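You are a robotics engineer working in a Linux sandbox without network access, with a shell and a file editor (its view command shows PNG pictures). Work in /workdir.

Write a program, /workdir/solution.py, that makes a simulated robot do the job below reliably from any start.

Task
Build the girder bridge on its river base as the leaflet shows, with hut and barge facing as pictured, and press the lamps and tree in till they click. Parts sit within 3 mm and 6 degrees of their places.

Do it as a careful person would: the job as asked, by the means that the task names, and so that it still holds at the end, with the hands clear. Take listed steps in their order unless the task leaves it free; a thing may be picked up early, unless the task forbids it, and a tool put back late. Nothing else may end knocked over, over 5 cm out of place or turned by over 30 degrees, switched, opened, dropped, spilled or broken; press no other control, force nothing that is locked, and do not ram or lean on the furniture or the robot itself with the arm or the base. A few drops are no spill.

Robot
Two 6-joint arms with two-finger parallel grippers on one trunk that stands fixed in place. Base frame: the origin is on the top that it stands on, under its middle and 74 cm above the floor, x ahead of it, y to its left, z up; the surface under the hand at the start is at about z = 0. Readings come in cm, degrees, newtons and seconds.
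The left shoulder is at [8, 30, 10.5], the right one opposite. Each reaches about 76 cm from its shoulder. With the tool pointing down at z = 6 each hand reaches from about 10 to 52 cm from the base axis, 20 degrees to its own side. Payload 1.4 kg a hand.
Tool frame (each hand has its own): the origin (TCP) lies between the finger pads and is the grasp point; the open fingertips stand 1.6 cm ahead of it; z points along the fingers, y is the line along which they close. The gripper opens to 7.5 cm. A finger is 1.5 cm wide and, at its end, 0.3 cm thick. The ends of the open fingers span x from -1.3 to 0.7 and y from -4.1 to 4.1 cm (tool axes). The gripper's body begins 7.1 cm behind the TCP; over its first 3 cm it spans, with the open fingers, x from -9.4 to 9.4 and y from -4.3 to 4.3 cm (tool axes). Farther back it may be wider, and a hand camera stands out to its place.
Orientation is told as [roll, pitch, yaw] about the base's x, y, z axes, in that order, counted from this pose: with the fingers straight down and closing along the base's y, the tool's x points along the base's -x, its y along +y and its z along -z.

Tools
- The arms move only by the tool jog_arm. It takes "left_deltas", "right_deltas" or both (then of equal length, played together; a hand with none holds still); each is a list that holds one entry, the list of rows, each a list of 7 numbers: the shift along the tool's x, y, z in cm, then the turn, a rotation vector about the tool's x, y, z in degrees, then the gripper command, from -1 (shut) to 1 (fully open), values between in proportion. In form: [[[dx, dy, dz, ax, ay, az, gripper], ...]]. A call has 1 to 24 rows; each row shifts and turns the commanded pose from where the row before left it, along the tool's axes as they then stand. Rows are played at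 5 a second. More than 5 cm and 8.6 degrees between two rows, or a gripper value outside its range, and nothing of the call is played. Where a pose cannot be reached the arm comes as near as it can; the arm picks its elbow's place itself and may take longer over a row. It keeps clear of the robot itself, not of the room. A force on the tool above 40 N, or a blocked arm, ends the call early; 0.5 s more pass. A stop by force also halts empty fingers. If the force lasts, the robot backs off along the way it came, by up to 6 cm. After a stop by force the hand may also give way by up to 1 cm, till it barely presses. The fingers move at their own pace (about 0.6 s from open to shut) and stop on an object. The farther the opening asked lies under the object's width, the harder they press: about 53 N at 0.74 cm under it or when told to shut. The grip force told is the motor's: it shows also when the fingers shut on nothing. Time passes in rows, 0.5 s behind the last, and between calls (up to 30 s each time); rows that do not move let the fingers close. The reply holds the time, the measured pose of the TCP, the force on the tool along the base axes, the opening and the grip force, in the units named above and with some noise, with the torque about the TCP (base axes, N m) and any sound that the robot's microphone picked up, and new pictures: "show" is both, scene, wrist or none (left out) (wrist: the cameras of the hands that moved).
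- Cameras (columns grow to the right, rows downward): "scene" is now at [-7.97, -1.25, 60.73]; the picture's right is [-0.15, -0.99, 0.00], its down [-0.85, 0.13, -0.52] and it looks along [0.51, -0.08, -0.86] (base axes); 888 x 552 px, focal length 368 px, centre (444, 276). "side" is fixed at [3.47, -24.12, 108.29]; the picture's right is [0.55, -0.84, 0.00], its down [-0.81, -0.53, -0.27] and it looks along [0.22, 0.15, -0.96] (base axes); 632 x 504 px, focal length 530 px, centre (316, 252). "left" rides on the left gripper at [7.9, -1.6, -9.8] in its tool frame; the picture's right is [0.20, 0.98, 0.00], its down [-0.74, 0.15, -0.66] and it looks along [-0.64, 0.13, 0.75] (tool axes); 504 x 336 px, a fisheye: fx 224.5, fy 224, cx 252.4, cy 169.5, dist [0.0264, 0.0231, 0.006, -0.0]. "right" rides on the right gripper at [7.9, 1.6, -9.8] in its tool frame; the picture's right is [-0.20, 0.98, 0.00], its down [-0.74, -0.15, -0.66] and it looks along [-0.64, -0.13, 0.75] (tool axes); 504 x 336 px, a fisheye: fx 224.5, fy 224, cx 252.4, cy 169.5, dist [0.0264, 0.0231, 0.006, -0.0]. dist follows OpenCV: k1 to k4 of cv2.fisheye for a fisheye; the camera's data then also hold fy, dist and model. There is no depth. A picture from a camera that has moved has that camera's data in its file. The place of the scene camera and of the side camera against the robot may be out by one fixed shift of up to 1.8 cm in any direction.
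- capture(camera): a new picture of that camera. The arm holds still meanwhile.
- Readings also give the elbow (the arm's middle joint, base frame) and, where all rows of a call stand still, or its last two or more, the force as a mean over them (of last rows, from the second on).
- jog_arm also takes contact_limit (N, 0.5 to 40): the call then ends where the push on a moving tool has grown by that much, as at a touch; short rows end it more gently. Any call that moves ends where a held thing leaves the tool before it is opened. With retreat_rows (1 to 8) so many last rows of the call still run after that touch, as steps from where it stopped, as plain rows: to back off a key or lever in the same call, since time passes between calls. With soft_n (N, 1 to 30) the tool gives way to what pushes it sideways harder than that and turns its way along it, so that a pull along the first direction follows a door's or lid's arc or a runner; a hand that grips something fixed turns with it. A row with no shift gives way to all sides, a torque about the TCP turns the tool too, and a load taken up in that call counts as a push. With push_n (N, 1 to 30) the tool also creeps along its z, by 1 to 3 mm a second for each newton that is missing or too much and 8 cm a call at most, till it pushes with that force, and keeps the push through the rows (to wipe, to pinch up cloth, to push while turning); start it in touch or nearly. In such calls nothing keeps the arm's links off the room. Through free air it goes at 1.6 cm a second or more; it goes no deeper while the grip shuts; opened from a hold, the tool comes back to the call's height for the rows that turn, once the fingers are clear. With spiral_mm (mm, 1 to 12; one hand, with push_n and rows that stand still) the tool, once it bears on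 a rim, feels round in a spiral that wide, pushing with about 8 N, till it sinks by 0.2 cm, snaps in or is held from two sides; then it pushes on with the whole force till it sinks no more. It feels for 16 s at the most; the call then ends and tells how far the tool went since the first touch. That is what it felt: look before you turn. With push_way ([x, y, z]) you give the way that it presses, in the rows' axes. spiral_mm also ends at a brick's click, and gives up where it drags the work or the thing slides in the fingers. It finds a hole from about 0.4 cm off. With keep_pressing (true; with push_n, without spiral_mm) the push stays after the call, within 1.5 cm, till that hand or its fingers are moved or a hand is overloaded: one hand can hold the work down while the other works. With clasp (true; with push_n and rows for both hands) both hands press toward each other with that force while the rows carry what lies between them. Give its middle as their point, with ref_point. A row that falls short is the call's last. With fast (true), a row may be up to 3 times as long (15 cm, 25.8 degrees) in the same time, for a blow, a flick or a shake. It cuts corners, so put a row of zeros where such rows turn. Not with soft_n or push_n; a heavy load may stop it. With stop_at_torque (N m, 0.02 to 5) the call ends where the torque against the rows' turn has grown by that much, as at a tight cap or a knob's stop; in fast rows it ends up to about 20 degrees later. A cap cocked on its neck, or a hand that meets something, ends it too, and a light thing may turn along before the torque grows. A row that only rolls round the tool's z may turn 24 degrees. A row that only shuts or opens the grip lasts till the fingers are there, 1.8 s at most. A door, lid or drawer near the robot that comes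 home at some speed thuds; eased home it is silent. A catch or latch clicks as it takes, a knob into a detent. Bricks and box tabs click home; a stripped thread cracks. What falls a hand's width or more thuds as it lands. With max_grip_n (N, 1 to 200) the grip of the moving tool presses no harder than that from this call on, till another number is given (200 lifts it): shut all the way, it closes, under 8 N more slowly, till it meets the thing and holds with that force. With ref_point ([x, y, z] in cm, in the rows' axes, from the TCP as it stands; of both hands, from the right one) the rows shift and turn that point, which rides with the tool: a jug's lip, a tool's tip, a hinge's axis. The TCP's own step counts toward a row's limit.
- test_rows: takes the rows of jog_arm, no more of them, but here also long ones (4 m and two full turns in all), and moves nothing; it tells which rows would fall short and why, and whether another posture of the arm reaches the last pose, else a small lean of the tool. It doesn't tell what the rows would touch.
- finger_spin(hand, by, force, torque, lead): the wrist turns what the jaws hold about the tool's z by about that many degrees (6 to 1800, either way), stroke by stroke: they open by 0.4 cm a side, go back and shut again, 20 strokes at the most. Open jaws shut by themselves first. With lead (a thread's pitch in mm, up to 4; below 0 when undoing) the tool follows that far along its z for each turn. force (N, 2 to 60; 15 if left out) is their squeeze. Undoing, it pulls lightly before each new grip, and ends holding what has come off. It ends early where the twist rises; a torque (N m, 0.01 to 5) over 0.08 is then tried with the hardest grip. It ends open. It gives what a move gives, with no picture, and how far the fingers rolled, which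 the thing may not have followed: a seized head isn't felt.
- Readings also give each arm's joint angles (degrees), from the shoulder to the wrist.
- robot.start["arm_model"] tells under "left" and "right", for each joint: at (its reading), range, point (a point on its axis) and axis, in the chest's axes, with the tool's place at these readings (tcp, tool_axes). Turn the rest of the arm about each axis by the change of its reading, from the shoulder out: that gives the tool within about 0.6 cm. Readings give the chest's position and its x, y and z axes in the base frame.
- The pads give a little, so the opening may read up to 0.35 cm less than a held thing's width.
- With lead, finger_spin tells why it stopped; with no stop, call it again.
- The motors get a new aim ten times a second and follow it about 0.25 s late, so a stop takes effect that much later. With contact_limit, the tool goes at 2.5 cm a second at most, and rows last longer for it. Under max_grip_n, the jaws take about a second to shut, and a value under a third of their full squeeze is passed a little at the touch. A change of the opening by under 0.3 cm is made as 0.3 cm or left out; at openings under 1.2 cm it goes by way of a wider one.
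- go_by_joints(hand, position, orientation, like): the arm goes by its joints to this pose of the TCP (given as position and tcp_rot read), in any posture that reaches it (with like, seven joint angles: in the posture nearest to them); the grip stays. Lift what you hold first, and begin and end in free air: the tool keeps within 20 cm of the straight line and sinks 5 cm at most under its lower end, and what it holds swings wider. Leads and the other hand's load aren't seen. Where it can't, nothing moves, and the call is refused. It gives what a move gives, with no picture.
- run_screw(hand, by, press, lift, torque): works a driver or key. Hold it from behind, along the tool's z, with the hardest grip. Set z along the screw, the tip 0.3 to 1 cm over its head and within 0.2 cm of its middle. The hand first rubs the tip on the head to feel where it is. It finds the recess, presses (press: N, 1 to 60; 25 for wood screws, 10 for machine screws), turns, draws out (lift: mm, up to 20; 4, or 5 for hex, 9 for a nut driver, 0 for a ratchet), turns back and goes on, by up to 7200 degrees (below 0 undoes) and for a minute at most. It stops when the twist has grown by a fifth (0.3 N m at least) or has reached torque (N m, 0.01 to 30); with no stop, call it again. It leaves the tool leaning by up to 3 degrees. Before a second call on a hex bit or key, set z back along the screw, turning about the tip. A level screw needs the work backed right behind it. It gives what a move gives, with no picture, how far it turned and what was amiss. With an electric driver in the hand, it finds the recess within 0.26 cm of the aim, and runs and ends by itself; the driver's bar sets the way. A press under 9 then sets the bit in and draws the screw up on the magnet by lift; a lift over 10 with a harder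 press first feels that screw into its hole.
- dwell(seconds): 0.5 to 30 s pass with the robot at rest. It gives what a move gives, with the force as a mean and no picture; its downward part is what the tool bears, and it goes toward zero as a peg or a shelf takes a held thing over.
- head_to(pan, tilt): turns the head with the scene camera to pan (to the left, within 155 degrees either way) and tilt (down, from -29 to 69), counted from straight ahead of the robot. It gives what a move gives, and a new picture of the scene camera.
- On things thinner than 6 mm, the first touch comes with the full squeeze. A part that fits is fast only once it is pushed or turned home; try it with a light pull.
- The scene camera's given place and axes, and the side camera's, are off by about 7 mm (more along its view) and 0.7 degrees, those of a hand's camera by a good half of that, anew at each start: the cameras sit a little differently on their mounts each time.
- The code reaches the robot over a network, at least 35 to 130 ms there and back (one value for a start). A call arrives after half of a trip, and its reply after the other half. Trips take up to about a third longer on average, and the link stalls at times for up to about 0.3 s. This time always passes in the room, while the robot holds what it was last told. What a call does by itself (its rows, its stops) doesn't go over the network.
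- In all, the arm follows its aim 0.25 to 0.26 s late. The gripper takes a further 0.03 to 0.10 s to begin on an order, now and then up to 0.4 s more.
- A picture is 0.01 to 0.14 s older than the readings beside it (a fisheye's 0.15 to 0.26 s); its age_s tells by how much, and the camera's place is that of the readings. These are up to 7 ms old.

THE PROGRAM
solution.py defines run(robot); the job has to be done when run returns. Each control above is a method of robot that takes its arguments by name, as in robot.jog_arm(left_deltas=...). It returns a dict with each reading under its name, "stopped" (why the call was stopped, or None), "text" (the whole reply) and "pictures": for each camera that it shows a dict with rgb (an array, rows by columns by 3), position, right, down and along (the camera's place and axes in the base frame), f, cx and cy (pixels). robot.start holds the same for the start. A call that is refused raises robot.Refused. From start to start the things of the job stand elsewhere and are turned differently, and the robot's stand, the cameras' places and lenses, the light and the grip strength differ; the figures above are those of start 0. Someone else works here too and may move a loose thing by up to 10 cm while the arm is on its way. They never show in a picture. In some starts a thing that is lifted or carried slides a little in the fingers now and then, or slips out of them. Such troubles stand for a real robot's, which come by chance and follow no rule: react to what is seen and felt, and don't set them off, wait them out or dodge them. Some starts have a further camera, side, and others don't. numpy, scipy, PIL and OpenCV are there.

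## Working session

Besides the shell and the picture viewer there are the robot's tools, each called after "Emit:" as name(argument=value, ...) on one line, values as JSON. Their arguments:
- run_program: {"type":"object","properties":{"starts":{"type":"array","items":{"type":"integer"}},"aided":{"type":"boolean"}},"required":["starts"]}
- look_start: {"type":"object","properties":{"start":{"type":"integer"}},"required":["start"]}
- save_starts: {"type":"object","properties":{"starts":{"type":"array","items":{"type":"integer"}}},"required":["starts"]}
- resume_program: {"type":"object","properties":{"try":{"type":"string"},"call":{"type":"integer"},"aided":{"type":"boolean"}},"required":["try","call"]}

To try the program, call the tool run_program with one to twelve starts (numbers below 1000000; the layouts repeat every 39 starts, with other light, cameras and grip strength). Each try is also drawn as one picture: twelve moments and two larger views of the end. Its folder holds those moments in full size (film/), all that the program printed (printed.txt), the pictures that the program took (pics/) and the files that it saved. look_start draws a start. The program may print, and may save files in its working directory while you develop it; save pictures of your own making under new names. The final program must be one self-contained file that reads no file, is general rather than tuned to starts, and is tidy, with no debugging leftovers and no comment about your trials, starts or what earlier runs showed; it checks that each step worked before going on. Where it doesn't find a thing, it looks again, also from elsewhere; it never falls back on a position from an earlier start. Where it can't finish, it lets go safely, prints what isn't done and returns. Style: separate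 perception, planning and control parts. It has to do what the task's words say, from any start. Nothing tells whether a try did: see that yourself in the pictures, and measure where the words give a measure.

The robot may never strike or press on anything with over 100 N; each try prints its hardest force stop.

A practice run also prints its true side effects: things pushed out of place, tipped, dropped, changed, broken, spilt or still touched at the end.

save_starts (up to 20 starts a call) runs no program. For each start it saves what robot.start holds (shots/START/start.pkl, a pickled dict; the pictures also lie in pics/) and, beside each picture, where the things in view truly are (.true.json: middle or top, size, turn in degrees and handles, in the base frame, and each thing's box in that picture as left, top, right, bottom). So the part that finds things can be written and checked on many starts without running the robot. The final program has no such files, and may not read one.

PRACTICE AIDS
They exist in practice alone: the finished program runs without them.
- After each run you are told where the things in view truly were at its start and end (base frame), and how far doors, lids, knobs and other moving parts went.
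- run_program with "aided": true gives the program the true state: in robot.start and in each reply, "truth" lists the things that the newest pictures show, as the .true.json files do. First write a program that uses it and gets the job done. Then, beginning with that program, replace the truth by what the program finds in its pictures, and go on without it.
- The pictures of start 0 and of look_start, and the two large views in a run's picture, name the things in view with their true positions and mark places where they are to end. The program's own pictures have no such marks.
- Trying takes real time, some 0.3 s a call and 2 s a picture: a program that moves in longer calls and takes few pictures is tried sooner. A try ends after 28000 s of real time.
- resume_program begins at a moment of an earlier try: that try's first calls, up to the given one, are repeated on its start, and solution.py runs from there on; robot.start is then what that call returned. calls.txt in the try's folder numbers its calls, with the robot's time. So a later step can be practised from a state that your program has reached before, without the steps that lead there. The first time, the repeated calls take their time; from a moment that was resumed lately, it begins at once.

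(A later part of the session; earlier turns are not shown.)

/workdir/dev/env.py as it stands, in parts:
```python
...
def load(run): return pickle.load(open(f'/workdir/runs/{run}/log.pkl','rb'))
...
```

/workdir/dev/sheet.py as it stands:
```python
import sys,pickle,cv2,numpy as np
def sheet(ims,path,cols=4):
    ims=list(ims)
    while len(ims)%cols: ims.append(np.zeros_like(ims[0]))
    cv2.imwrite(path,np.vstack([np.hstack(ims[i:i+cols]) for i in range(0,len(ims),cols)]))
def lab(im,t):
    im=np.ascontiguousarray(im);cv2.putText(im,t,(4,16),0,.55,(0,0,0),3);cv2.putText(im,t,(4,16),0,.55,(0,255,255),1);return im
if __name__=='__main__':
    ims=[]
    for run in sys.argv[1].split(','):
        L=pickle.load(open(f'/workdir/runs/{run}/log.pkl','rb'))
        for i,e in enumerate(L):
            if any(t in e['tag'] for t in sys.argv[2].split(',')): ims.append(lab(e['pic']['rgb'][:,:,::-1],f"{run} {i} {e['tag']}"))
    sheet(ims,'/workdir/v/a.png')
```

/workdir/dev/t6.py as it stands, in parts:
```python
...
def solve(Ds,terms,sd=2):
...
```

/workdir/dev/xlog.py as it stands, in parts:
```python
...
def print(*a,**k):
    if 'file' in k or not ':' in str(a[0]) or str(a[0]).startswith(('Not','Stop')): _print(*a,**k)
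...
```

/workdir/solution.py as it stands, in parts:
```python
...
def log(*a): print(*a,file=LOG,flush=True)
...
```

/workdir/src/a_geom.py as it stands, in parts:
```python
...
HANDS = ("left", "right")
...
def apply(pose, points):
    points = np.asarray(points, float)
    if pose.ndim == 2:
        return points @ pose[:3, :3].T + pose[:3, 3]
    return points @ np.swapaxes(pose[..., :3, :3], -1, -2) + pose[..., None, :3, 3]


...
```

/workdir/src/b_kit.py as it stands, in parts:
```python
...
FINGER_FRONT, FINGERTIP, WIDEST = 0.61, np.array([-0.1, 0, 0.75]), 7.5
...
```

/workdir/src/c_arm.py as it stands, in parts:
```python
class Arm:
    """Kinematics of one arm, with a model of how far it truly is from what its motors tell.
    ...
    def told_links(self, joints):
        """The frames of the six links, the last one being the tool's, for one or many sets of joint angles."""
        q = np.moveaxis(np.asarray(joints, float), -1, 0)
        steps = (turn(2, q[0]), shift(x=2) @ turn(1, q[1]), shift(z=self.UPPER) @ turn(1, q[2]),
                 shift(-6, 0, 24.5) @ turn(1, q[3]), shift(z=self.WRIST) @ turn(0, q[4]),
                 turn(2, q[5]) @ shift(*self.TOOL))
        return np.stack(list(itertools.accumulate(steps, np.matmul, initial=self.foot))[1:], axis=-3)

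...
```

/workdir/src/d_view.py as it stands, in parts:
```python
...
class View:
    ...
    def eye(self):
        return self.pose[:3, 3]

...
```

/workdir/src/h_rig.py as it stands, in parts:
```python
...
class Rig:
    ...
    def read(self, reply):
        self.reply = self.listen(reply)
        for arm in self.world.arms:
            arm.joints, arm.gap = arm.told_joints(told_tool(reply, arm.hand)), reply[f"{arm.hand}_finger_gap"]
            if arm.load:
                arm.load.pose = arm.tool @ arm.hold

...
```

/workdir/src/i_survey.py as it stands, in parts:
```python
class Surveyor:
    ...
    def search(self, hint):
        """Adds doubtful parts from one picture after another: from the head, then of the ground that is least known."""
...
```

```bash
cd /workdir; cat src/f_find.py src/i_survey.py
```

```text
def tones(rgb):
    """Colours as lightness and two tints, on a scale on which brighter or tinted light is a mere offset."""
    return (np.log(np.maximum(rgb, 0) + 40) @ (View.OPPONENT.T * (1, 1.6, 1.6))).astype(np.float32)


def detail(image):
    """A picture in tones without its finest grain and most of its slow changes of lightness, which may be shadows."""
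    fine, coarse = (cv2.GaussianBlur(image, (size, size), 0, borderType=cv2.BORDER_CONSTANT) for size in (3, 13))
    return fine - coarse * np.float32([0.75, 0, 0])


def grid(rows, columns, depth):
    return np.stack(np.broadcast_arrays(rows[:, None], columns, depth), axis=-1).astype(float)


def find_kit(view):
    """The kit's rough pose in the frame of the view's pose, from the colours of river, banks and board; or None."""
    plan, above = grid(np.arange(-20, 10), np.arange(-30, 31), BASE_TOP), 900 * UP
    _, _, paint, normal = cast(BENCH[:3], above, unit(plan - above).reshape(-1, 3))
    wanted = tones(shade(paint, normal[:, 2])).reshape(plan.shape) * np.float32([0.2, 1, 1])
    ground, matches = grid(np.arange(-30, 110), np.arange(-110, 111), BASE_TOP), []
    for yaw in np.arange(-60, 61, 2) * DEG:
        seen = tones(view.sample(view.project(apply(turn(2, yaw), ground)), 1.0)) * np.float32([0.2, 1, 1])
        _, score, _, (column, row) = cv2.minMaxLoc(cv2.matchTemplate(seen, wanted, cv2.TM_CCOEFF_NORMED))
        matches.append((score, turn(2, yaw) @ shift(*ground[row, column] - plan[0, 0])))
    score, pose = max(matches, key=lambda match: match[0])
    return pose if score > 0.5 else None


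class Patch:
    """How a picture differs from the bare bench, on the rays through a grid of points.

    Only rays that end on plainly coloured ground count; weight is zero for the others.
    """

    SCALE, PLAY = 3.5, 10

    def __init__(self, world, view, points, without=()):
        bodies, pixels = world.bodies(without), view.project(points)
        self.view, self.points, self.bodies = view, points, bodies
        _, owner, paint, normal = cast(bodies, view.eye, unit(points - view.eye).reshape(-1, 3))
        ground = np.array([shape in (TABLE, BOARD, BASE, RACKS) for shape, _ in bodies] + [False])[owner]
        paint = np.where(ground & (normal[:, 2] > 0.9), paint, 0).reshape(points.shape[:2]).astype(np.uint8)
        even = cv2.morphologyEx(paint, cv2.MORPH_GRADIENT, np.ones((3, 3))) == 0
        self.weight = (even & (paint > 0) & view.covers(pixels)).astype(np.float32)
        spacing = np.median(np.linalg.norm(np.diff(pixels, axis=1), axis=2))
        excess = tones(view.sample(pixels, 0.35 * spacing))
        for number in np.unique(paint[self.weight > 0]):
            nominal = tones(COLOURS[number, 0])
            excess[paint == number] -= np.median([*excess[(paint == number) & (self.weight > 0)], *[nominal] * 9], axis=0)
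        self.excess = detail(excess * self.weight[..., None]) * self.weight[..., None]
        self.ground = COLOURS[np.where(paint > 0, paint, PAINT["table"]), 0]

    @classmethod
    def around(cls, world, view, spot, without=()):
        steps = np.arange(-44, 45) / cls.SCALE
        return cls(world, view, apply(facing(view.eye, spot), grid(steps, steps, 0)), without)

    def likeness(self, kind, pose):
        """How much of what the patch shows a part in this pose accounts for, and how closely (up to 1)."""
        image = portrait(kind, pose, self.view.eye, self.points)
        wanted, outline = pattern(image, self.ground), cv2.dilate(image[..., 3], np.ones((7, 7)))
        size = math.sqrt(np.vdot(np.sum(wanted ** 2, axis=2), 0.6 * self.weight + 0.4) + 1)
        amount = np.vdot(wanted, self.excess) / size
        seen = np.vdot(np.sum(self.excess ** 2, axis=2), outline)
        return amount, amount / math.sqrt(max(seen, 0.3 * size ** 2))

    def guesses(self, kind, count=4):
        """The likeliest poses of a kind of part near the middle of the patch: score, kind, turn, point on the ray."""
        middle = len(self.points) // 2
        sight = self.points[middle, middle] - self.view.eye
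        elevation = round(math.asin(-unit(sight)[2]) / DEG / 10) * 10 * DEG
        poses, images = gallery(kind, elevation, 27 if np.linalg.norm(sight) < 50 else 75)
        ground = self.ground[middle - 8:middle + 9, middle - 8:middle + 9].mean(axis=(0, 1))
        wanted = unit([pattern(image.astype(np.float32), ground).ravel() for image in images]).astype(np.float32)
        stride = 2 if kind.shape.radius > 5 else 1
        half = images.shape[1] // 2 + stride * self.PLAY
        crop = self.excess[middle - half:middle + half + 1, middle - half:middle + half + 1]
        windows = np.lib.stride_tricks.sliding_window_view(crop, (*images.shape[1:3], 3))[::stride, ::stride]
        scores = wanted @ windows.reshape(-1, wanted.shape[1]).T
        rows, columns = middle + stride * (np.array(np.unravel_index(scores.argmax(axis=1), windows.shape[:2])) - self.PLAY)
        return [(scores[n].max(), kind, turn(2, math.atan2(sight[1], sight[0])) @ poses[n], self.points[rows[n], columns[n]])
                for n in distinct(kind, poses, np.argsort(-scores.max(axis=1))[:30])[:count]]


def distinct(kind, poses, order):
    """Those of the numbered poses that are not turned much like one that comes before them."""
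    ranked = poses[order]
    alike = angle_between((ranked[:, None] @ kind.symmetries)[:, None], ranked[:, None]).min(axis=2) < 20 * DEG
    return order[~np.tril(alike, -1).any(axis=1)]


def facing(eye, spot):
    """A frame at the spot that looks away from the eye, with x down and y level."""
    sight = unit(spot - eye)
    return shift(*spot) @ turn(2, math.atan2(sight[1], sight[0])) @ turn(1, math.acos(sight[2]))


def portrait(kind, pose, eye, points):
    """A part's colour, times the share of each pixel that it covers, and that share."""
    fine = cv2.resize(points, None, fx=2, fy=2)
    _, owner, paint, normal = cast([(kind.shape, pose)], eye, unit(fine - eye).reshape(-1, 3))
    image = np.column_stack([shade(paint, normal[:, 2]), np.ones(len(paint))]) * (owner == 0)[:, None]
    return cv2.resize(image.reshape(*fine.shape[:2], 4).astype(np.float32), points.shape[1::-1])


def pattern(image, ground):
    """What a portrait would add to a patch with this ground."""
    return detail(tones(image[..., :3] + (1 - image[..., 3:]) * ground) - tones(ground))


@functools.lru_cache(50)
def gallery(kind, elevation, remoteness):
    """Portraits of a kind of part in all its resting poses, seen along x from above."""
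    half = int(kind.shape.radius * Patch.SCALE) + 3
    steps, eye = np.arange(-half, half + 1) / Patch.SCALE, apply(turn(1, elevation), (-remoteness, 0, 0))
    points, poses = apply(facing(eye, np.zeros(3)), grid(steps, steps, 0)), []
    for rest in kind.rests:
        turns = len(kind.symmetries) if abs(rest[2, 2]) > 0.99 else 1
        poses += list(turn(2, np.arange(0, 360 / turns, 15) * DEG) @ frame(rest[:3, :3]) @ shift(*-kind.shape.centre))
    return np.array(poses), np.array([portrait(kind, pose, eye, points) for pose in poses], np.float16)


def landed(kind, pose, eye, point):
    """The resting pose of a part that is turned like this and whose centre lies on the ray through a point."""
    for height in (BASE_TOP, BOARD_TOP, 0):
        rise = height + apply(pose, kind.shape.centre)[2] - apply(pose, kind.shape.points)[:, 2].min()
        centre = eye + (point - eye) * (rise - eye[2]) / (point[2] - eye[2])
        if ground_height(*centre[:2]) >= height:
            break
    pose = kind.settled(shift(*centre - apply(pose, kind.shape.centre)) @ pose)
    centre = apply(pose, kind.shape.centre)
    return shift(*eye + (point - eye) * (centre[2] - eye[2]) / (point[2] - eye[2]) - centre) @ pose


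def odd_spots(world, view):
    """Places, the most striking first, where the picture shows something that is not known."""
    rows, columns = np.arange(TABLE.low[0] + 2, TABLE.high[0] - 1, 0.4), np.arange(CABLES_Y - 10, TABLE.high[1], 0.4)
    patch = Patch(world, view, grid(rows, columns, 1.5))
    strength = cv2.GaussianBlur(np.minimum(np.linalg.norm(patch.excess, axis=2), 0.4) ** 2, (0, 0), 4.5)
    peaks = (strength == cv2.dilate(strength, np.ones((11, 11)))) & (strength > 0.008)
    return patch.points[peaks][np.argsort(-strength[peaks])]


def door_agreement(patch, pose):
    """1, or less if the hut's long wall that faces the camera shows a door where this pose has none, or the reverse."""
    eye = apply(inverse(pose), patch.view.eye)
    wall = pose if eye[1] < 0 else pose @ turn(2, math.pi)
    points = apply(wall, [(x, -1.25, z) for x, z in ((-0.75, 1.4), (-0.75, 1.9), (0.2, 1.35), (0.9, 1.3))])
    rays, pixels = points - patch.view.eye, patch.view.project(points)
    clear = cast(patch.bodies + [(HUT.shape, pose)], patch.view.eye, unit(rays))[0] * np.linalg.norm(rays, axis=1) < 1
    if abs(unit(eye)[1]) < 0.35 or np.linalg.norm(eye) > 36 or not np.all(clear & patch.view.covers(pixels)):
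        return 1.0
    door, planks = patch.view.sample(pixels[None]).reshape(2, -1).mean(axis=1)
    return np.interp(door / (planks + 1), (0.5, 0.85), (1, 0.7) if eye[1] < 0 else (0.7, 1))


class Sighting:
    """A guess at a resting part, fitted to a picture. trust is how true it looks, score how much it explains."""

    def __init__(self, patch, kind, guess, freedom=1.0):
        doubt = carried(doubt_of((0.35, 0.35, 0.15), (3.5, 3.5, 6)), shift(*apply(guess, kind.shape.centre)), guess)
        fit = fit_part(kind, guess, doubt * freedom ** 2, patch.view, patch.bodies, most=160)
        amount, likeness = patch.likeness(kind, fit.pose)
        self.kind, self.pose, self.quality, self.likeness = kind, fit.pose, fit.quality, likeness
        self.trust = fit.quality ** 0.65 * max(likeness, 0) ** 0.35 * min(fit.support / 16, 1)
        self.score = amount * self.trust * fit.support ** 0.2 * (1 if guess[2, 2] > 0.8 else 0.92)
        if kind is HUT:
            self.score *= door_agreement(patch, fit.pose)

    def agrees_with(self, other):
        return self.kind is other.kind and angle_between(self.kind.nearest_twin(self.pose, other.pose), other.pose) < 30 * DEG


def slots_for(kind):
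    return RACK_SLOTS if kind in GIRDERS else HOLDER_HOLES if kind.round else []


def identify(patch, kinds):
    """Sightings of what may lie on the ground in the middle of a patch."""
    guesses = sorted((guess for kind in kinds for guess in patch.guesses(kind)), key=lambda guess: -guess[0])
    return [Sighting(patch, kind, landed(kind, pose, patch.view.eye, point))
            for score, kind, pose, point in guesses[:8] if score > max(0.75 * guesses[0][0], 2)]


def discover(world, view, farthest, clutter):
    """Adds to the world, as doubtful parts, whatever in a picture looks like one of the missing ones."""
    def adopt(sightings):
        best = max(sightings, key=lambda sighting: sighting.score, default=None)
        if best and best.trust > 0.37:
            world.parts.append(Part(best.kind, best.pose))
            world.parts[-1].clarity = best.quality

    tried, wanted = list(clutter), world.missing()
    for slot in sorted(RACK_SLOTS + HOLDER_HOLES, key=lambda slot: distance(slot[:3, 3], view.eye)):
        kinds = [kind for kind in wanted if any(slot is other for other in slots_for(kind))]
        if kinds and world.vacant(slot) and distance(slot[:3, 3], view.eye) < farthest:
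            patch = Patch.around(world, view, slot[:3, 3])
            adopt(Sighting(patch, kind, slot, 0.4) for kind in kinds)
    while wanted and len(tried) < len(clutter) + 40:
        spot = next((spot for spot in odd_spots(world, view) if distance(spot, view.eye) < farthest
                     and all(distance(spot, other) > 1.5 for other in tried)), None)
        if spot is None:
            break
        tried.append(spot)
        adopt(identify(Patch.around(world, view, spot), wanted))


def visible_share(world, part, view):
    """How much of a part lies in the picture and is not hidden."""
    points = apply(part.pose, skin(part.kind.shape, 2.0))
    clear = cast(world.bodies([part]), view.eye, unit(points - view.eye))[0] * (distance(points, view.eye) - 1.3) < 1
    return np.mean(clear & view.covers(view.project(points), 12))


def appraise(world, part, view):
    """Weighs all that a doubtful part may be, by this close view and the earlier ones, and takes the likeliest.

    Gives how far that is to be trusted, and by what factor it beats anything else.
    """
    part.views.append(view)
    kinds = world.missing()
    patches = [Patch.around(world, seen, part.centre, [part]) for seen in part.views]
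    guesses = [(kind, slot) for kind in kinds for slot in slots_for(kind)
               if distance(slot[:2, 3], part.centre[:2]) < 3.5 and world.vacant(slot, [part])]
    guesses += [(part.kind, part.pose)] * (part.kind in kinds)
    sightings = identify(patches[-1], kinds) + [Sighting(patches[-1], *guess) for guess in guesses]
    if not sightings:
        return 0.0, 1.0
    first = max(sightings, key=lambda sighting: sighting.score)
    sightings.append(Sighting(patches[-1], first.kind, first.kind.reversed(first.pose)))
    rivals = []
    for sighting in sorted(sightings, key=lambda sighting: -sighting.score):
        if not any(sighting.agrees_with(rival[0]) for rival in rivals):
            rivals.append([sighting] + [Sighting(patch, sighting.kind, sighting.pose) for patch in patches[:-1]])
    scores = np.array([[sighting.score for sighting in rival] for rival in rivals]).sum(axis=1)
    best = rivals[scores.argmax()]
    clearest = max(best, key=lambda sighting: sighting.trust)
    part.kind, part.pose = clearest.kind, clearest.pose
    return np.mean([sighting.trust for sighting in best]), scores.max() / max(0.1, *np.sort(scores)[:-1], 0)


def audit(world, view):
    """Puts in doubt the loose parts that the head's camera no longer sees where they were."""
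    for part in world.loose():
        if visible_share(world, part, view) > 0.6:
            fit = fit_part(part.kind, part.pose, doubt_of(0.25, 2), view, world.bodies([part]), most=120)
            if fit.quality < min(0.6 * part.clarity, part.clarity - 0.15):
                part.question()
            part.clarity = fit.quality
class Surveyor:
    """Finds the kit and its parts with the cameras of head and hands."""

    CLOSE = 34

    def __init__(self, rig):
        self.rig, self.world, self.pan, self.clutter = rig, rig.world, 0.0, []

    def get_bearings(self):
        """Finds the river base, and shows it to each hand from three sides, from which the arm's errors are learned."""
        rig, world = self.rig, self.world
        for arm in world.arms:
            rig.unfold(arm)
        pan = rig.reply["head pan, tilt"][0]
        if not any(rig.gaze(pan + more, tilt) for tilt in (57, 45) for more in (0, 25, -25, 50, -50)):
            raise Setback("the river base is not to be seen")
        self.pan = 0.7 * math.atan2(*inverse(world.stand)[1::-1, 3]) / DEG
        for arm in world.arms:
            target, eyes = np.array([-3, np.clip((arm.stand @ arm.foot)[1, 3], -8, 8), 3]), []
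            while len(arm.sightings) < 3 and len(eyes) < 7:
                view = self.look_at(target, unlike=eyes, arms=[arm], nearest=24)
                eyes.append(view.eye if view else target)

    def look_at(self, target, without=(), unlike=(), arms=None, nearest=19):
        """A view of a point from whichever hand gets a good one most easily; None if neither does."""
        rig, world = self.rig, self.world
        options = [(cost + 0.5 * (joint_distance(arm.joints, arm.parked) < 3), arm, joints) for arm in arms or world.arms
                   for cost, joints in itertools.islice(plan_views(world, arm, target, nearest, without, unlike), 0, 9, 4)]
        for _, arm, joints in sorted(options, key=lambda option: option[0]):
            try:
                rig.make_way(arm)
                rig.travel(arm, joints, WIDEST)
                return rig.look(arm)
            except Setback:
                continue
        return None

    def update(self):
        """Sees whether the loose parts are still where they were, and finds those that are not."""
        if self.world.loose():
            audit(self.world, self.rig.gaze(self.pan))
        self.take_stock()

    def inspect(self, part, seat, view=None):
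        """A view that shows a part in its seat: the given one, or a close one from one of three sides; else None.

        The hut is looked at from the front, as it looks the same either way round from above and from its gables.
        """
        centre = apply(seat.pose, seat.kind.shape.centre)
        eyes = list(centre + [(0, 0, 1), (0, 1, 1), (0, -1, 1), (1, 0, 1)]) if seat.kind is HUT else []
        for number in range(4):
            if number:
                view = self.look_at(centre, [part], eyes, nearest=17)
            if view and is_seated(self.world, part, seat, view):
                return view
            eyes += [view.eye] if view else []
        return None

    def review(self):
        """Puts in doubt those of the uppermost loose-fitting parts that are no longer seen in their seats."""
        view = None
        for part in filter(None, (self.world.seated(seat) for seat in SEATS if seat.kind in (*GIRDERS, BARGE, HUT))):
            still_good = view and distance(view.eye, part.centre) < 27 and visible_share(self.world, part, view) > 0.6
            view = self.inspect(part, part.seat, view if still_good else None)
            if not view:
                part.question()

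    def take_stock(self):
        """Looks until all parts are sure, or all places have been seen."""
        world, search, hint = self.world, None, None
        while world.missing():
            doubtful = sorted(world.doubtful(), key=lambda part: (part.kind in world.missing()) + part.clarity)
            if doubtful:
                hint = doubtful[-1].centre if hint is None and not world.wary else hint
                self.examine(doubtful[-1])
                continue
            search = search or self.search(hint)
            if not next(search, False):
                break
        world.parts, world.wary = [part for part in world.parts if part.sure], False

    def examine(self, part):
        """Looks closely at a doubtful part, and settles what it and others near it are, if the view is enough for that."""
        world = self.world
        view = self.look_at(part.centre, [part], [seen.eye for seen in part.views])
        if view is None:
            world.parts.remove(part)
            return
        for other in sorted(world.doubtful(), key=lambda other: distance(other.centre, view.eye)):
            if other is part or (not other.views and distance(other.centre, view.eye) < self.CLOSE
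                                 and visible_share(world, other, view) > 0.8):
                trust, lead = appraise(world, other, view)
                looks = min(len(other.views), 4) - 1
                if trust > (0.59, 0.53, 0.49, 0.45)[looks] and lead > (1.2, 1.1, 1.05, 1)[looks]:
                    other.sure, other.slack = True, 0.3
                elif trust < (0.33, 0.39, 0.43, 1)[looks] and other is part:
                    world.parts.remove(part)
                    self.clutter.append(part.centre)

    def search(self, hint):
        """Adds doubtful parts from one picture after another: from the head, then of the ground that is least known."""
        rig, world = self.rig, self.world
        rig.make_way(None)
        world.wary = True
        places = lattice(np.arange(TABLE.low[0] + 2, TABLE.high[0] - 2, 2.5), np.arange(CABLES_Y - 8, TABLE.high[1], 2.5), [1.2])
        places[:, 2] += ground_height(*places.T[:2])
        room = Space(world.obstacles([*world.arms, World.LOW_AIR])).room_at(places, 1)
        reach = np.min([distance(places, (arm.stand @ arm.foot)[:3, 3]) for arm in world.arms], axis=0)
        places = places[(room > 0.9) & (reach < 66) & (apply(inverse(world.stand), places)[:, 0] > -4)]
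        unseen = np.ones(len(places)) if hint is None else 1 + 20 * np.exp(-(distance(places, hint) / 14) ** 2)
        neighbours = np.exp(-(distance(places[:, None], places) / 7) ** 2)
        for number in range(28):
            if number in (0, 3, 4):
                view, farthest, left = rig.gaze(self.pan + {0: 0, 3: 30, 4: -30}[number]), 200, 0.1 if number == 0 else 0.7
            else:
                best = np.argmax(unseen * (neighbours @ unseen))
                unseen *= 1 - 0.8 * neighbours[best] ** 4
                view, farthest, left = self.look_at(places[best], nearest=27), 42, 0.03
            if view:
                ranges = distance(places, view.eye)
                clear = cast(world.bodies(), view.eye, unit(places - view.eye))[0] * ranges < 1
                unseen[clear & (ranges < farthest) & view.covers(view.project(places), 25)] *= left
                discover(world, view, farthest, () if view.fisheye else self.clutter)
                yield True
```

```bash
cd /workdir; cat dev/lg.py; ls tries 2>/dev/null | tail -12; ls; cd dev; for d in 11_60 11_52 11_45 11_56 11_49; do f=$(python - <<E
import glob
print([x for x in glob.glob('/workdir/*/*$(echo $d | cut -d_ -f1)*$(echo $d | cut -d_ -f2)*/log.txt')][0])
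E
); echo $d; grep -E "push_n|heard" $f | cut -c1-230 | head -14; done
```

```text
"""compact log excerpt: lg.py 11_41 from to [f]"""
import sys,re
r,s=sys.argv[1].split('_');L=open('/workdir/runs/%03d_start%s/log.txt'%(int(r),s)).read().split('\n')[int(sys.argv[2])-1:int(sys.argv[3])]
out=[];fits={}
def fl():
    if fits: out[-1]+=' '+' '.join(f'{k[:4]}{q}'+(t if 'f' in sys.argv[4:] and k!='land' else '') for k,(q,t) in fits.items());fits.clear()
rnd=lambda l:re.sub(r'\[([-\d. e]+)\]',lambda m:'['+' '.join('%g'%(round(float(x),1)+0) for x in m[1].split())+']',l)
for l in L:
    l=rnd(' '.join(l.split()).replace('straight girder','sg').replace('bowed girder','bg').replace('contact_limit','cl'))
    m=re.match(r'fit (\S+) q0?(\S+) n\S+ (.*)',l)
    if m:
        if out and (m[1] not in fits or m[2]>fits[m[1]][0]): fits[m[1]]=m[2],m[3]
        continue
    fl()
    if l.startswith('picture'): out.append('P'+l.split()[1]);continue
    if ' fast ' in l and 'NOTE' not in l: continue
    l=re.sub(r'^[\d.]+ ','',l).replace('miss ','')[:170]
    if l.startswith('misfit') and out: out[-1]+=' mf'+l[6:]
    else: out.append(l)
fl();print('\n'.join(out))
dev
pics
runs
shots
solution.py
src
start0
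surv.py
v
11_60
   905.1 l 0 push_n push_way miss  F [ 0. -1. 14.] gap 1.22 NOTE heard: snap
   967.3 r 0 push_n push_way miss  F [ 0.  7. 15.] gap 1.22 NOTE heard: snap
   1323.3 l 0 push_n push_way miss  F [-3.  7. 14.] gap 2.81
   1326.3 l 0 push_n push_way miss  F [-5. 11. 21.] gap 2.81
   1329.4 l 0 push_n push_way miss  F [-6. 16. 28.] gap 2.81
   1334.3 l 3 miss [ 0.66 -1.19 -4.66] F [-6. 15. 20.] gap 2.81 NOTE heard: pop
   1365.9 l 0 push_n push_way miss  F [-5.  4. 13.] gap 2.81
   1369.0 l 0 push_n push_way miss  F [-11.  10.  21.] gap 2.81 NOTE heard: snap
11_52
   1021.6 l 0 push_n push_way miss  F [-2. -4. 15.] gap 1.24 NOTE heard: snap
   1066.4 l 0 push_n push_way miss  F [ 0. -3. 14.] gap 1.24 NOTE heard: snap
   1109.7 l 0 push_n push_way miss  F [-5. -3. 14.] gap 2.8 NOTE heard: snap
11_45
   1182.1 l 0 push_n push_way miss  F [-1. -3. 15.] gap 1.22 NOTE heard: snap
   1235.6 l 0 push_n push_way miss  F [-8. -2. 14.] gap 1.24 NOTE heard: snap
   1291.6 l 0 push_n push_way miss  F [-3. -0. 14.] gap 2.78
   1294.6 l 0 push_n push_way miss  F [-8.  5. 21.] gap 2.78 NOTE heard: snap
11_56
   895.0 l 0 push_n push_way miss  F [-1. -3. 15.] gap 1.22 NOTE heard: snap
   942.8 l 0 push_n push_way miss  F [-2. -2. 16.] gap 1.22 NOTE heard: snap
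   1044.0 l 0 push_n push_way miss  F [-10.  -6.  14.] gap 2.81
   1047.1 l 0 push_n push_way miss  F [-12.  -2.  23.] gap 2.79 NOTE heard: snap
11_49
   1840.2 l 0 push_n push_way miss  F [ 1. -2. 15.] gap 1.24 NOTE heard: snap
   2117.2 r 0 push_n push_way miss  F [-3.  6. 15.] gap 2.82 NOTE heard: snap
```

```bash
cd /workdir/dev; n=$(grep -n "1323.3" ../runs/011_start60/log.txt | cut -d: -f1); python lg.py 11_60 $((n-22)) $((n+75)) | cut -c1-170; grep -h "PLAN tree" ../runs/011_start*/log.txt
```

```text
l 2 [-2.1 0.8 -4.1] F [3 -5 1] gap 2.81
P204 land.61 tree.45 grou.66 mf [1.3 7.2 7.2] [-0.8 1.3 7.2] [0 0.3 0]
l 2 [0 -0.3 2.4] F [-4 7 -1] gap 2.81
P205 land.71 tree.48 grou.74 mf [1.1 15.8 15.8] [-0.1 -1.1 15.8] [-0.1 -0.1 0]
l 7 [-0.2 -0.9 1.6] F [0 0 4] gap 2.81
P206 land.61 tree.40 grou.65 mf [1.5 1.1 1.2] [0.5 -1.5 1.2] [0.1 -0.6 0]
l 0 push_n push_way F [-3 7 14] gap 2.81
l 0 push_n push_way F [-5 11 21] gap 2.81
l 0 push_n push_way F [-6 16 28] gap 2.81
l 0 F [-7 17 30] gap 2.81
l 3 [0.5 -1.1 -0.8] F [-7 17 25] gap 2.81
l 3 [0.7 -1.2 -4.7] F [-6 15 20] gap 2.81 NOTE heard: pop
l 3 [0 -0.4 -4.2] F [-5 14 15] gap 2.81
l 2 [0.4 0 -2.5] F [-4 12 11] gap 2.81
l 2 [0.4 0.1 -2.1] F [-5 11 9] gap 2.81
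l 3 [0.2 -6.3 0.6] F [0 2 7] gap 2.81
P207 land.55 tree.32
SETBACK the tree is not clearly seen in the hand
l 12 cl [-3.3 7.6 -15.7] F [-3 5 -1] gap 2.81
l 0 F [-3 4 -1] gap 2.81
P208 land.68 tree.42
PLAN tree tree [-4.6 -16.4 9.4] t5 6.9 held l(t52 w3.0) t=1347
P209 land.65 tree.41
l 2 [0.3 -1.1 1.7] F [-3 9 0] gap 2.81
l 2 [-0.7 0.3 -1.7] F [2 -7 0] gap 2.81
P210 land.57 tree.42 grou.59 mf [2.9 10.2 10.2] [-0.6 2.9 10.2] [0.3 0.2 0]
l 1 [-0.4 -0.6 2.2] F [-2 6 -1] gap 2.81
P211 land.59 tree.37 grou.62 mf [0.5 15.7 15.7] [0.5 -0.3 15.7] [-0.2 -0.5 0]
l 7 [2.2 -0.9 2.3] F [2 -6 3] gap 2.81
P212 land.56 tree.32
PLAN tree tree [15.5 29.1  4.3] t0 4.4 l(t40 w3.2) l(t40 w3.2) t=1250
PLAN tree tree [-13.4   4.4   5.1] t1 1.3 r(t20 w3.2) r(t20 w3.2) t=2069
PLAN tree tree [-20.2  15.7   5.1] t1 1.3 l(t19 w3.2) l(t20 w3.2) t=1077
PLAN tree tree [-13.8  12.8   5.1] t1 1.3 r(t19 w3.2) r(t20 w3.2) t=1489
PLAN tree tree [-13.8  12.9   5. ] t1 1.3 r(t20 w3.2) r(t20 w3.2) t=1509
PLAN tree tree [-13.7  12.8   5.2] t0 1.6 r(t10 w3.2) r(t10 w3.2) t=1536
PLAN tree tree [-13.6  12.9   5.1] t0 1.9 r(t20 w3.2) r(t20 w3.2) t=1560
PLAN tree tree [-15.2   7.5   2. ] t105 12.3 r(t5 w1.4) r(t4 w1.4) r(t54 w3.2) r(t50 w3.2) t=1609
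PLAN tree tree [-16.7   2.    2.2] t103 9.4 r(t53 w3.2) r(t50 w3.2) t=1672
PLAN tree tree [19.4 36.5  1.3] t104 17.9 l(t37 w1.4) l(t30 w1.4) l(t54 w3.2) l(t50 w3.2) t=953
PLAN tree tree [18.3 39.   4.3] t0 8.6 l(t50 w3.2) l(t50 w3.2) t=979
PLAN tree tree [18.1 38.9  4.5] t1 8.6 l(t50 w3.2) l(t50 w3.2) t=1011
PLAN tree tree [18.2 38.7  4.5] t1 8.7 l(t50 w3.2) l(t50 w3.2) t=1042
PLAN tree tree [18.3 39.   4.5] t1 9.3 l(t51 w3.2) l(t50 w3.2) t=1072
PLAN tree tree [18.4 39.   4.5] t1 11.6 l(t51 w3.2) l(t50 w3.2) t=1099
PLAN tree tree [18.4 38.9  4.5] t1 11.9 l(t50 w3.2) l(t50 w3.2) t=1127
PLAN tree tree [18.6 39.   4.5] t0 12.6 l(t50 w3.2) l(t50 w3.2) t=1162
PLAN tree tree [18.6 38.7  4.5] t1 12.9 l(t50 w3.2) l(t50 w3.2) t=1190
PLAN tree tree [18.5 38.7  4.5] t1 15.5 l(t50 w3.2) l(t50 w3.2) t=1215
PLAN tree tree [18.4 38.5  4.5] t1 15.4 l(t50 w3.2) l(t50 w3.2) t=1240
PLAN tree tree [18.7 38.6  4.5] t1 14.0 l(t51 w3.2) l(t50 w3.2) t=1274
PLAN tree tree [ -4.6 -16.4   9.4] t5 6.9 held l(t52 w3.0) t=1347
```

```bash
cd /workdir/dev; cat env.py; cat > t60.py <<'E'
from env import *
import pickle,re,glob
from scipy.optimize import least_squares
data=[]
for d in sorted(glob.glob('/workdir/runs/01[01]_start*')):
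    try: L=open(d+'/log.txt').read().split('\n')
    except: continue
    if not any('push_n' in l for l in L): continue
    E=[];f=open(d+'/log.pkl','rb')
    while True:
        try: e=pickle.load(f);E.append(e['world'])
        except Exception: break
    n=None
    for l in L:
        m=re.match(r'\s+picture (\d+)',l)
        if m: n=int(m[1])
        if 'push_n' in l:
            F=np.array(re.search(r'F \[(.*?)\]',l)[1].split(),float);h=0 if l.split()[1]=='l' else 1
            data.append((d[-2:],h,E[n]['arms'][h]['joints'],E[n]['stand'],E[n]['arms'][h]['hold'],F,'snap' in l,float(l.split('gap')[1].split()[0])))
def jac(h,q,p):
    a=Arm(HANDS[h],np.eye(4));l=a.told_links(q);pt=apply(l[5],p)
    ax=np.array([l[i][:3,(2,1,1,1,0,2)[i]] for i in range(6)]);o=l[:,:3,3].copy();o[5]=l[4][:3,3]
    return np.cross(ax,pt-o).T
def pred(x,r):
    J=r[3][:3,:3]@jac(r[1],r[2],r[4][:3,3]*x[5]+FINGERTIP*(1-x[5]));C=J@np.diag(np.exp([x[4],0,0,*x[:3]]))@J.T+np.eye(3)*np.exp(x[3])
    F=np.linalg.solve(C,[0,0,1]);return F/F[2]*r[5][2]
s=least_squares(lambda x:np.concatenate([(pred(x,r)-r[5])[:2] for r in data]+[0.3*(x-[1,2,2,3,0,.5])]),[1,2,2,3,0,.5])
print(np.exp(s.x[:5]),s.x[5],np.sqrt(np.mean(s.fun**2)))
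for r in data: print(r[0],r[1],r[7],r[5],pred(s.x,r).round(),r[6])
E
python t60.py
```

```text
import sys,glob;sys.path[:0]=['/workdir/dev','/workdir']
for f in sorted(glob.glob('/workdir/src/*.py')): exec(compile(open(f).read(),f,'exec'))
import pickle,time,kin0
from sheet import sheet,lab
np.set_printoptions(precision=3,suppress=True,linewidth=200,legacy='1.25')
def load(run): return pickle.load(open(f'/workdir/runs/{run}/log.pkl','rb'))
def wire(im,v,bodies,z=1,col=(0,255,255),off=(0,0)):
    for S,P in bodies:
        E=apply(P,S.edges[:,:1]+(S.edges[:,1:]-S.edges[:,:1])*np.linspace(0,1,6)[:,None]);ok=((E-v.eye)@v.pose[:3,2]>.5).all(1)
        cv2.polylines(im,list(np.round(((v.project(E[ok])-off+.5)*z-.5)*16).astype(np.int32)),False,col,1,cv2.LINE_AA,4)
    return im
[   65.97    107.055    14.699 12513.222    10.462] -0.6182527068484095 1.2426330471526092
t0 0 1.25 [-1. -1.  9.] [-1. -1.  9.] True
t0 0 1.25 [-2. -1. -1.] [ 0.  0. -1.] False
t0 0 1.22 [-2. -1. -2.] [ 0.  0. -2.] False
t0 0 1.22 [ 0. -1. -0.] [ 0.  0. -0.] False
t0 0 1.22 [-1.  0.  9.] [-1. -1.  9.] False
t0 0 1.22 [-1. -1.  9.] [-1. -1.  9.] False
t0 0 1.22 [-1. -0.  9.] [-2. -0.  9.] False
t0 0 1.22 [-2. -0.  9.] [-2. -0.  9.] False
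t0 0 1.22 [-2.  0.  9.] [-2. -0.  9.] False
t0 0 1.22 [-2. -0.  9.] [-2. -0.  9.] False
t0 0 1.22 [-2.  0.  9.] [-2. -0.  9.] False
t0 0 1.22 [-2. -0.  9.] [-2. -0.  9.] False
t0 0 1.22 [-1. -1.  9.] [-1. -1.  9.] False
t0 0 1.22 [-1. -1.  9.] [-1. -1.  9.] False
t0 0 1.22 [-1. -1.  9.] [-1. -1.  9.] False
t0 0 1.22 [-1. -2. 10.] [-1. -1. 10.] True
t0 0 1.22 [-2.  1. -2.] [ 0.  0. -2.] False
t0 0 1.22 [-1. -1. -2.] [ 0.  0. -2.] False
t0 0 1.22 [-1. -1.  9.] [-0. -1.  9.] False
t0 0 1.22 [-3. -0.  9.] [-2. -0.  9.] False
t0 0 1.22 [-2. -0.  9.] [-2. -0.  9.] False
t0 0 1.22 [-1.  0.  9.] [-2. -0.  9.] False
t0 0 1.22 [-2. -1. 10.] [-2. -0. 10.] True
t0 0 1.22 [-2. -1. -2.] [ 0.  0. -2.] False
t0 0 1.22 [-3. -3. -2.] [ 0.  0. -2.] False
t0 0 1.22 [-1. -0.  9.] [-1. -2.  9.] False
t0 0 1.22 [-0. -0.  9.] [-1. -2.  9.] False
t0 0 1.22 [-1. -1.  9.] [-1. -2.  9.] False
t0 0 1.22 [-1. -0.  9.] [-1. -2.  9.] False
t0 0 1.22 [-1. -0.  9.] [-1. -2.  9.] False
t0 0 1.22 [-1. -0.  9.] [-1. -2.  9.] False
t0 0 1.22 [-2.  0.  9.] [-3.  0.  9.] False
t0 0 1.22 [-2.  0.  9.] [-3.  0.  9.] False
t0 0 1.22 [-2.  0.  9.] [-3.  0.  9.] False
t0 0 1.22 [-1.  0.  9.] [-3.  0.  9.] False
t0 0 1.22 [-1.  0.  9.] [-3.  0.  9.] False
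t0 0 1.22 [-1.  0.  9.] [-3.  0.  9.] False
t0 0 1.22 [-1. -0.  9.] [-2. -1.  9.] False
t0 0 1.22 [-1. -0.  9.] [-2. -1.  9.] False
t0 0 1.22 [-1. -1.  9.] [-2. -1.  9.] False
t0 0 1.22 [-1. -0.  9.] [-2. -1.  9.] False
t0 0 1.22 [-1. -0.  9.] [-2. -1.  9.] False
t0 0 1.22 [-1. -0.  9.] [-2. -1.  9.] False
t0 0 1.22 [-1.  0.  9.] [-3.  0.  9.] False
t0 0 1.22 [-2. -0.  9.] [-3. -0.  9.] False
t0 0 1.22 [-2. -0.  9.] [-3. -0.  9.] False
t0 0 1.22 [-2.  0.  9.] [-3.  0.  9.] False
t0 0 1.22 [-1. -0.  9.] [-3.  0.  9.] False
t0 0 1.22 [-2.  0.  9.] [-3.  0.  9.] False
13 0 1.25 [-2. -1.  9.] [-1. -1.  9.] False
13 0 1.25 [-1. -1.  9.] [-1. -1.  9.] False
13 0 1.25 [-1. -0.  9.] [-1. -1.  9.] False
13 0 1.25 [-1. -0.  9.] [-1. -1.  9.] False
13 0 1.25 [-1. -1.  9.] [-1. -1.  9.] False
13 0 1.25 [-1. -1.  9.] [-1. -1.  9.] False
13 0 1.25 [-1. -1.  9.] [-1. -1.  9.] False
13 0 1.25 [-1. -1. 10.] [-1. -1. 10.] True
13 0 1.25 [-1. -1.  9.] [-1. -1.  9.] False
13 0 1.25 [-1. -1.  9.] [-1. -1.  9.] False
13 0 1.25 [-1. -1.  9.] [-1. -1.  9.] False
13 0 1.25 [-1. -2.  9.] [-1. -1.  9.] False
13 0 1.25 [-0. -1.  9.] [-0. -2.  9.] False
13 0 1.25 [-1. -1.  9.] [-1. -1.  9.] False
13 0 1.25 [-1. -1.  9.] [-1. -1.  9.] False
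13 0 1.25 [-1. -0.  9.] [-1. -1.  9.] False
13 0 1.25 [-1. -1.  9.] [-1. -1.  9.] False
13 0 1.25 [-1. -1.  9.] [-1. -1.  9.] False
13 0 1.25 [-1. -1.  9.] [-1. -1.  9.] False
13 0 1.24 [-1. -1. 10.] [-1. -2. 10.] True
13 0 1.23 [-5. -3.  9.] [-1. -1.  9.] False
13 0 1.23 [-1. -1.  9.] [-1. -2.  9.] False
13 0 1.23 [-0. -0.  9.] [-1. -2.  9.] False
13 0 1.23 [-2. -1.  9.] [-2. -1.  9.] False
13 0 1.23 [-2. -1.  9.] [-2. -1.  9.] False
13 0 1.23 [-1. -0.  9.] [-2. -1.  9.] False
13 0 1.23 [-1. -1.  9.] [-2. -1.  9.] False
13 0 1.23 [-2. -1.  9.] [-2. -1.  9.] False
13 0 1.23 [-1. -1.  9.] [-2. -1.  9.] False
13 0 1.23 [-3. -1.  9.] [-2. -1.  9.] False
13 0 1.23 [-1. -0.  9.] [-2. -1.  9.] False
13 0 1.23 [-1.  0.  9.] [-2. -1.  9.] False
13 0 1.23 [-1. -0.  9.] [-2. -1.  9.] False
13 0 1.23 [-2. -0.  9.] [-2. -1.  9.] True
13 0 1.23 [-3. -0. -3.] [ 1.  0. -3.] False
45 0 1.22 [-1. -3. 15.] [-1. -1. 15.] True
45 0 1.24 [-8. -2. 14.] [-5. -0. 14.] True
45 0 2.78 [-3. -0. 14.] [-4.  3. 14.] False
45 0 2.78 [-8.  5. 21.] [-6.  4. 21.] True
49 0 1.24 [ 1. -2. 15.] [-0. -2. 15.] True
49 1 2.82 [-3.  6. 15.] [-3.  4. 15.] True
52 0 1.24 [-2. -4. 15.] [-2. -4. 15.] True
52 0 1.24 [ 0. -3. 14.] [-1. -1. 14.] True
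52 0 2.8 [-5. -3. 14.] [-4. -1. 14.] True
53 1 1.25 [ 2.  2. 15.] [-0.  1. 15.] True
53 1 1.25 [-3. -7. 16.] [-2. -5. 16.] True
53 1 2.79 [-4. -9. 14.] [-4. -4. 14.] False
53 1 2.79 [-7. -7. 24.] [-7. -8. 24.] False
53 1 2.79 [-8. -6. 31.] [ -9. -10.  31.] False
53 1 2.79 [-2. -7. 15.] [-4. -5. 15.] True
56 0 1.22 [-1. -3. 15.] [-1. -2. 15.] True
56 0 1.22 [-2. -2. 16.] [-1. -1. 16.] True
56 0 2.81 [-10.  -6.  14.] [-6. -3. 14.] False
56 0 2.79 [-12.  -2.  23.] [-10.  -5.  23.] True
60 0 1.22 [ 0. -1. 14.] [-1. -1. 14.] True
60 1 1.22 [ 0.  7. 15.] [-0.  5. 15.] True
60 0 2.81 [-3.  7. 14.] [-3.  8. 14.] False
60 0 2.81 [-5. 11. 21.] [-5. 12. 21.] False
60 0 2.81 [-6. 16. 28.] [-6. 16. 28.] False
60 0 2.81 [-5.  4. 13.] [-4.  5. 13.] False
60 0 2.81 [-11.  10.  21.] [-7.  9. 21.] True
```

```bash
cd /workdir/dev; sed -i '/^s=least_squares/,$d' t60.py; cat >> t60.py <<'E'
data=[r for r in data if r[5][2]>12]
for k4,k5,iso,w in itertools.product((2,4,8,16),(8,16),(1,300,1000),(-.6,0,1)):
    x=[*np.log([k4,k5,k5,iso]),0,w];e=np.concatenate([(pred(x,r)-r[5])[:2] for r in data]);s=np.sqrt(np.mean(e**2))
    if s<2.9: print(k4,k5,iso,w,round(s,2))
print(np.sqrt(np.mean([r[5][:2]**2 for r in data])))
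E
python t60.py; n=$(grep -n "push_n.*gap 2.79" ../runs/011_start53/log.txt | head -1| cut -d: -f1); python lg.py 11_53 $((n-18)) $((n+60)) | cut -c1-150
```

```text
8 8 1000 -0.6 2.77
8 8 1000 0 2.72
8 8 1000 1 2.65
8 16 1000 -0.6 2.89
16 8 1000 1 2.84
5.9046917460088135
misfit [0.5 7.5 7.6] [0.1 0.5 7.5] [-0.6 1.4 0]
r 4 cl [1.3 0.2 -7.8] F [0 0 -2] gap 2.79
r 1 [-0.8 0.1 0.1] F [2 -2 -1] gap 2.79
P280 land.59 tree.51 grou.56 mf [0.9 10.9 10.9] [-0.9 0 10.9] [-0.3 -0.6 0]
r 5 [0.4 0.3 3.6] F [0 -1 4] gap 2.79
P281 land.57 tree.49 grou.55 mf [0.4 2.8 2.9] [0.1 0.4 2.9] [-0.5 0.9 0]
r 0 push_n push_way F [-4 -9 14] gap 2.79
r 0 push_n push_way F [-7 -7 24] gap 2.79
r 0 push_n push_way F [-8 -6 31] gap 2.79
r 0 F [-8 -6 32] gap 2.79
r 4 [1.1 -0.6 -4.6] F [-6 -8 25] gap 2.79
r 3 [1.5 -0.1 -4.7] F [-3 -10 12] gap 2.79
r 2 [0 0.2 -2.5] F [-2 -7 9] gap 2.79
r 1 [0.3 0.2 -2] F [-2 -7 7] gap 2.79
r 1 [-0.2 0 -1.3] F [-1 -3 5] gap 2.79
r 2 [0.6 2.6 3.7] F [-1 -2 6] gap 2.79
P282 land.51 tree.49 grou.50 mf [0.3 3.1 3.4] [0.3 0.1 3.2] [0 -4.6 0]
r 0 push_n push_way F [-2 -7 15] gap 2.79 NOTE heard: snap
r 0 F [-2 -8 16] gap 2.79
r 2 [0.3 0.1 -3.1] F [-2 -7 10] gap 2.79
r 1 [0.1 -0.2 -2.2] F [-2 -5 8] gap 2.79
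r 1 [0.1 0.3 -1.9] F [-1 -7 8] gap 2.79
r 1 [-0.1 0 -1.7] F [1 -5 6] gap 2.79
r 1 [-0.2 -0.1 -1.3] F [0 -3 5] gap 2.79
r 0 F [0 0 3] gap 4.1
r 8 [0.6 0.2 -2.8] F [-1 2 0] gap 4.1
P283 land.59
r 0 F [0 0 -1] gap 7.5
P284 land.57 grou.61 sg.67
SEATED rear left sg grou.61 sg.61
SEATED front left sg
P285 land.63 grou.68 sg.61
SEATED front right sg
P286 land.50 grou.62 bg.64
SEATED rear middle bg grou.62 bg.62
```

```bash
cd /workdir/dev; cat t50.py | cut -c1-260; echo ------; cat ev_fit.py | cut -c1-260; ls -la /tmp/ds.pkl; echo -----; cat t55.py | cut -c1-220
```

```text
from ev_fit import *
import ev_fit,inspect,textwrap
ev_fit.D=[d for d in D if d['q']>.27][::1];ev_fit.D=[d for n,d in enumerate(ev_fit.D) if d['q']<.47 or n%3==0];print(len(ev_fit.D))
src=open('/workdir/src/d_view.py').read();src=src[src.index('class Edges'):]
def variant(label,*subs):
    s=src
    for a,b in subs: assert a in s,a;s=s.replace(a,b)
    exec(s,env.__dict__);evaluate(label)
tone=lambda o:[("np.diff(shade(paint, upward) @",f"np.diff(22*np.sqrt(shade(paint, upward)+{o}) @"),("np.diff(colours.reshape(3, -1, 2 * half, 3).mean(axis=0) @",f"np.diff(22*np.sqrt(np.maximum(colours.reshape(3, -1, 2 * half, 3).mean(axis=0),0)+{o}) @")]
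dark=lambda a,b,m:[("        taper =",f"        self.light=np.clip((colours.reshape(3,-1,2*half,3)[1,:,half-6:half+6].max(axis=(1,2))-{a})/({b}-{a}),{m},1)\n        taper ="),("self.weight = 1 /","self.weight = self.light /")]
if __name__=='__main__':
    variant('base')
    variant('sqrt',*tone(8))
    variant('dark',*dark(20,80,.15))
    variant('want.02',("0.05 * wanted","0.015 * wanted"))
    variant('sqrt+dark',*tone(8),*dark(15,60,.2))
    variant('dark+w',*dark(20,80,.15),("0.05 * wanted","0.015 * wanted"))
------
from rl import *
import env,multiprocessing as mp
D=pickle.load(open('/tmp/ds.pkl','rb'))
def one(n):
    d=D[n];w,v=restore(d['e']);p=w.parts[d['part']];k=p.kind;B=w.bodies([p]);g=np.random.default_rng(n);env.RANDOM=np.random.default_rng(n);a=w.arms[HANDS.index(d['e']['hand'])];T=d['pose'];C=shift(*apply(T,k.shape.centre))
    if d['mode'] in('held','insert'): S=carried(doubt_of((.3,.05,.3),(1,7,1)),a.tool@shift(*FINGERTIP),T)
    else: S=carried(doubt_of((.4,.4,.12),(1.5,1.5,5)),C,T)
    err=lambda P,T:distance(apply(k.nearest_twin(P,T),k.shape.points),apply(T,k.shape.points)).max()
    F=[fit_part(k,T@twist(g.multivariate_normal(np.zeros(6),S)*.8),S,v,B) for _ in range(3)]
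    f0=fit_part(k,T,S/9,v,B);bad=[]
    for _ in range(2):
        x=g.normal(size=6);G=T@twist(np.linalg.cholesky(S)@unit(x)*9);f=fit_part(k,G,S/2,v,B)
        if err(f.pose,T)>.8: bad.append(f.quality)
    return k.name,d['mode'],f0.quality,err(f0.pose,T),[err(f.pose,f0.pose) for f in F],bad,d['name']
def evaluate(label,verbose=0):
    with mp.Pool(2) as P: R=P.map(one,range(len(D)))
    q=np.array([r[2] for r in R]);b=np.array([x for r in R for x in r[5]]);E=np.array([r[4] for r in R]);th=np.percentile(q,3)
    print(label,'good q',np.percentile(q,[1,3,10,50]).round(2),'bad q',np.percentile(b,[50,90,99]).round(2),'false pass %.3f'%np.mean(b>th),'ratio',np.percentile([x/r[2] for r in R for x in r[5]],[50,90]).round(2),'err>.2/.5: %.3f %.3f'%((E>.2).mean(),(E>.5).m
    if verbose:
        for k in KINDS:
            m=np.array([r[0]==k.name for r in R])
            if m.any(): print('  ',k.name[:8],np.percentile(q[m],[0,10,50]).round(2),np.percentile([x for r in R if r[0]==k.name for x in r[5]],[50,95]).round(2),'%.2f %.2f'%((E[m]>.2).mean(),(E[m]>.5).mean()))
    return R
if __name__=='__main__': t=time.time();evaluate('now',1);print(time.time()-t)
-rw-r--r-- 1 agent agent 160725864 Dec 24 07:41 /tmp/ds.pkl
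-----
from rl import *
np.set_printoptions(precision=1)
w,v=restore(shots(rn('11_53'))[173]);seat=SN['rear right straight girder'];p=w.loose(STRAIGHT)[0]
g=Stop(p.kind,seat.pose,spare=.9);G,W,C=grasps_of(p.kind)
for a in w.arms:
    sp=Space(w.obstacles([a,p],parked=True));I=lattice(range(len(g.rests)),range(len(G))).astype(int);T=g.tools(I[:,0],G[I[:,1]])
    J=a.joints_for(T);J2=a.joints_for(shift(z=2)@T);lee=np.minimum(a.leeway(J),a.leeway(J2))/DEG;F=a.frames(np.nan_to_num(J),1.6);room=arm_room(sp,F);r0=sp.clearance(arm_probe(),F,2)
    print(a.hand,(lee>2).sum())
    for i in np.argsort(-np.minimum(lee-2,room*6))[:7]:
        ob=min(w.obstacles([a,p],parked=True),key=lambda o:Space([o]).clearance(arm_probe(),F[[i]],2)[0])
        print('  lee %.1f room %.2f %.2f t%.0f'%(lee[i],room[i],r0[i],np.degrees(np.arccos(-T[i,2,2]))),J[i]/DEG,I[i,0]%5,apply(G[I[i,1]],FINGERTIP),ob[0] is LEAFLET,ob[1][:3,3])
```

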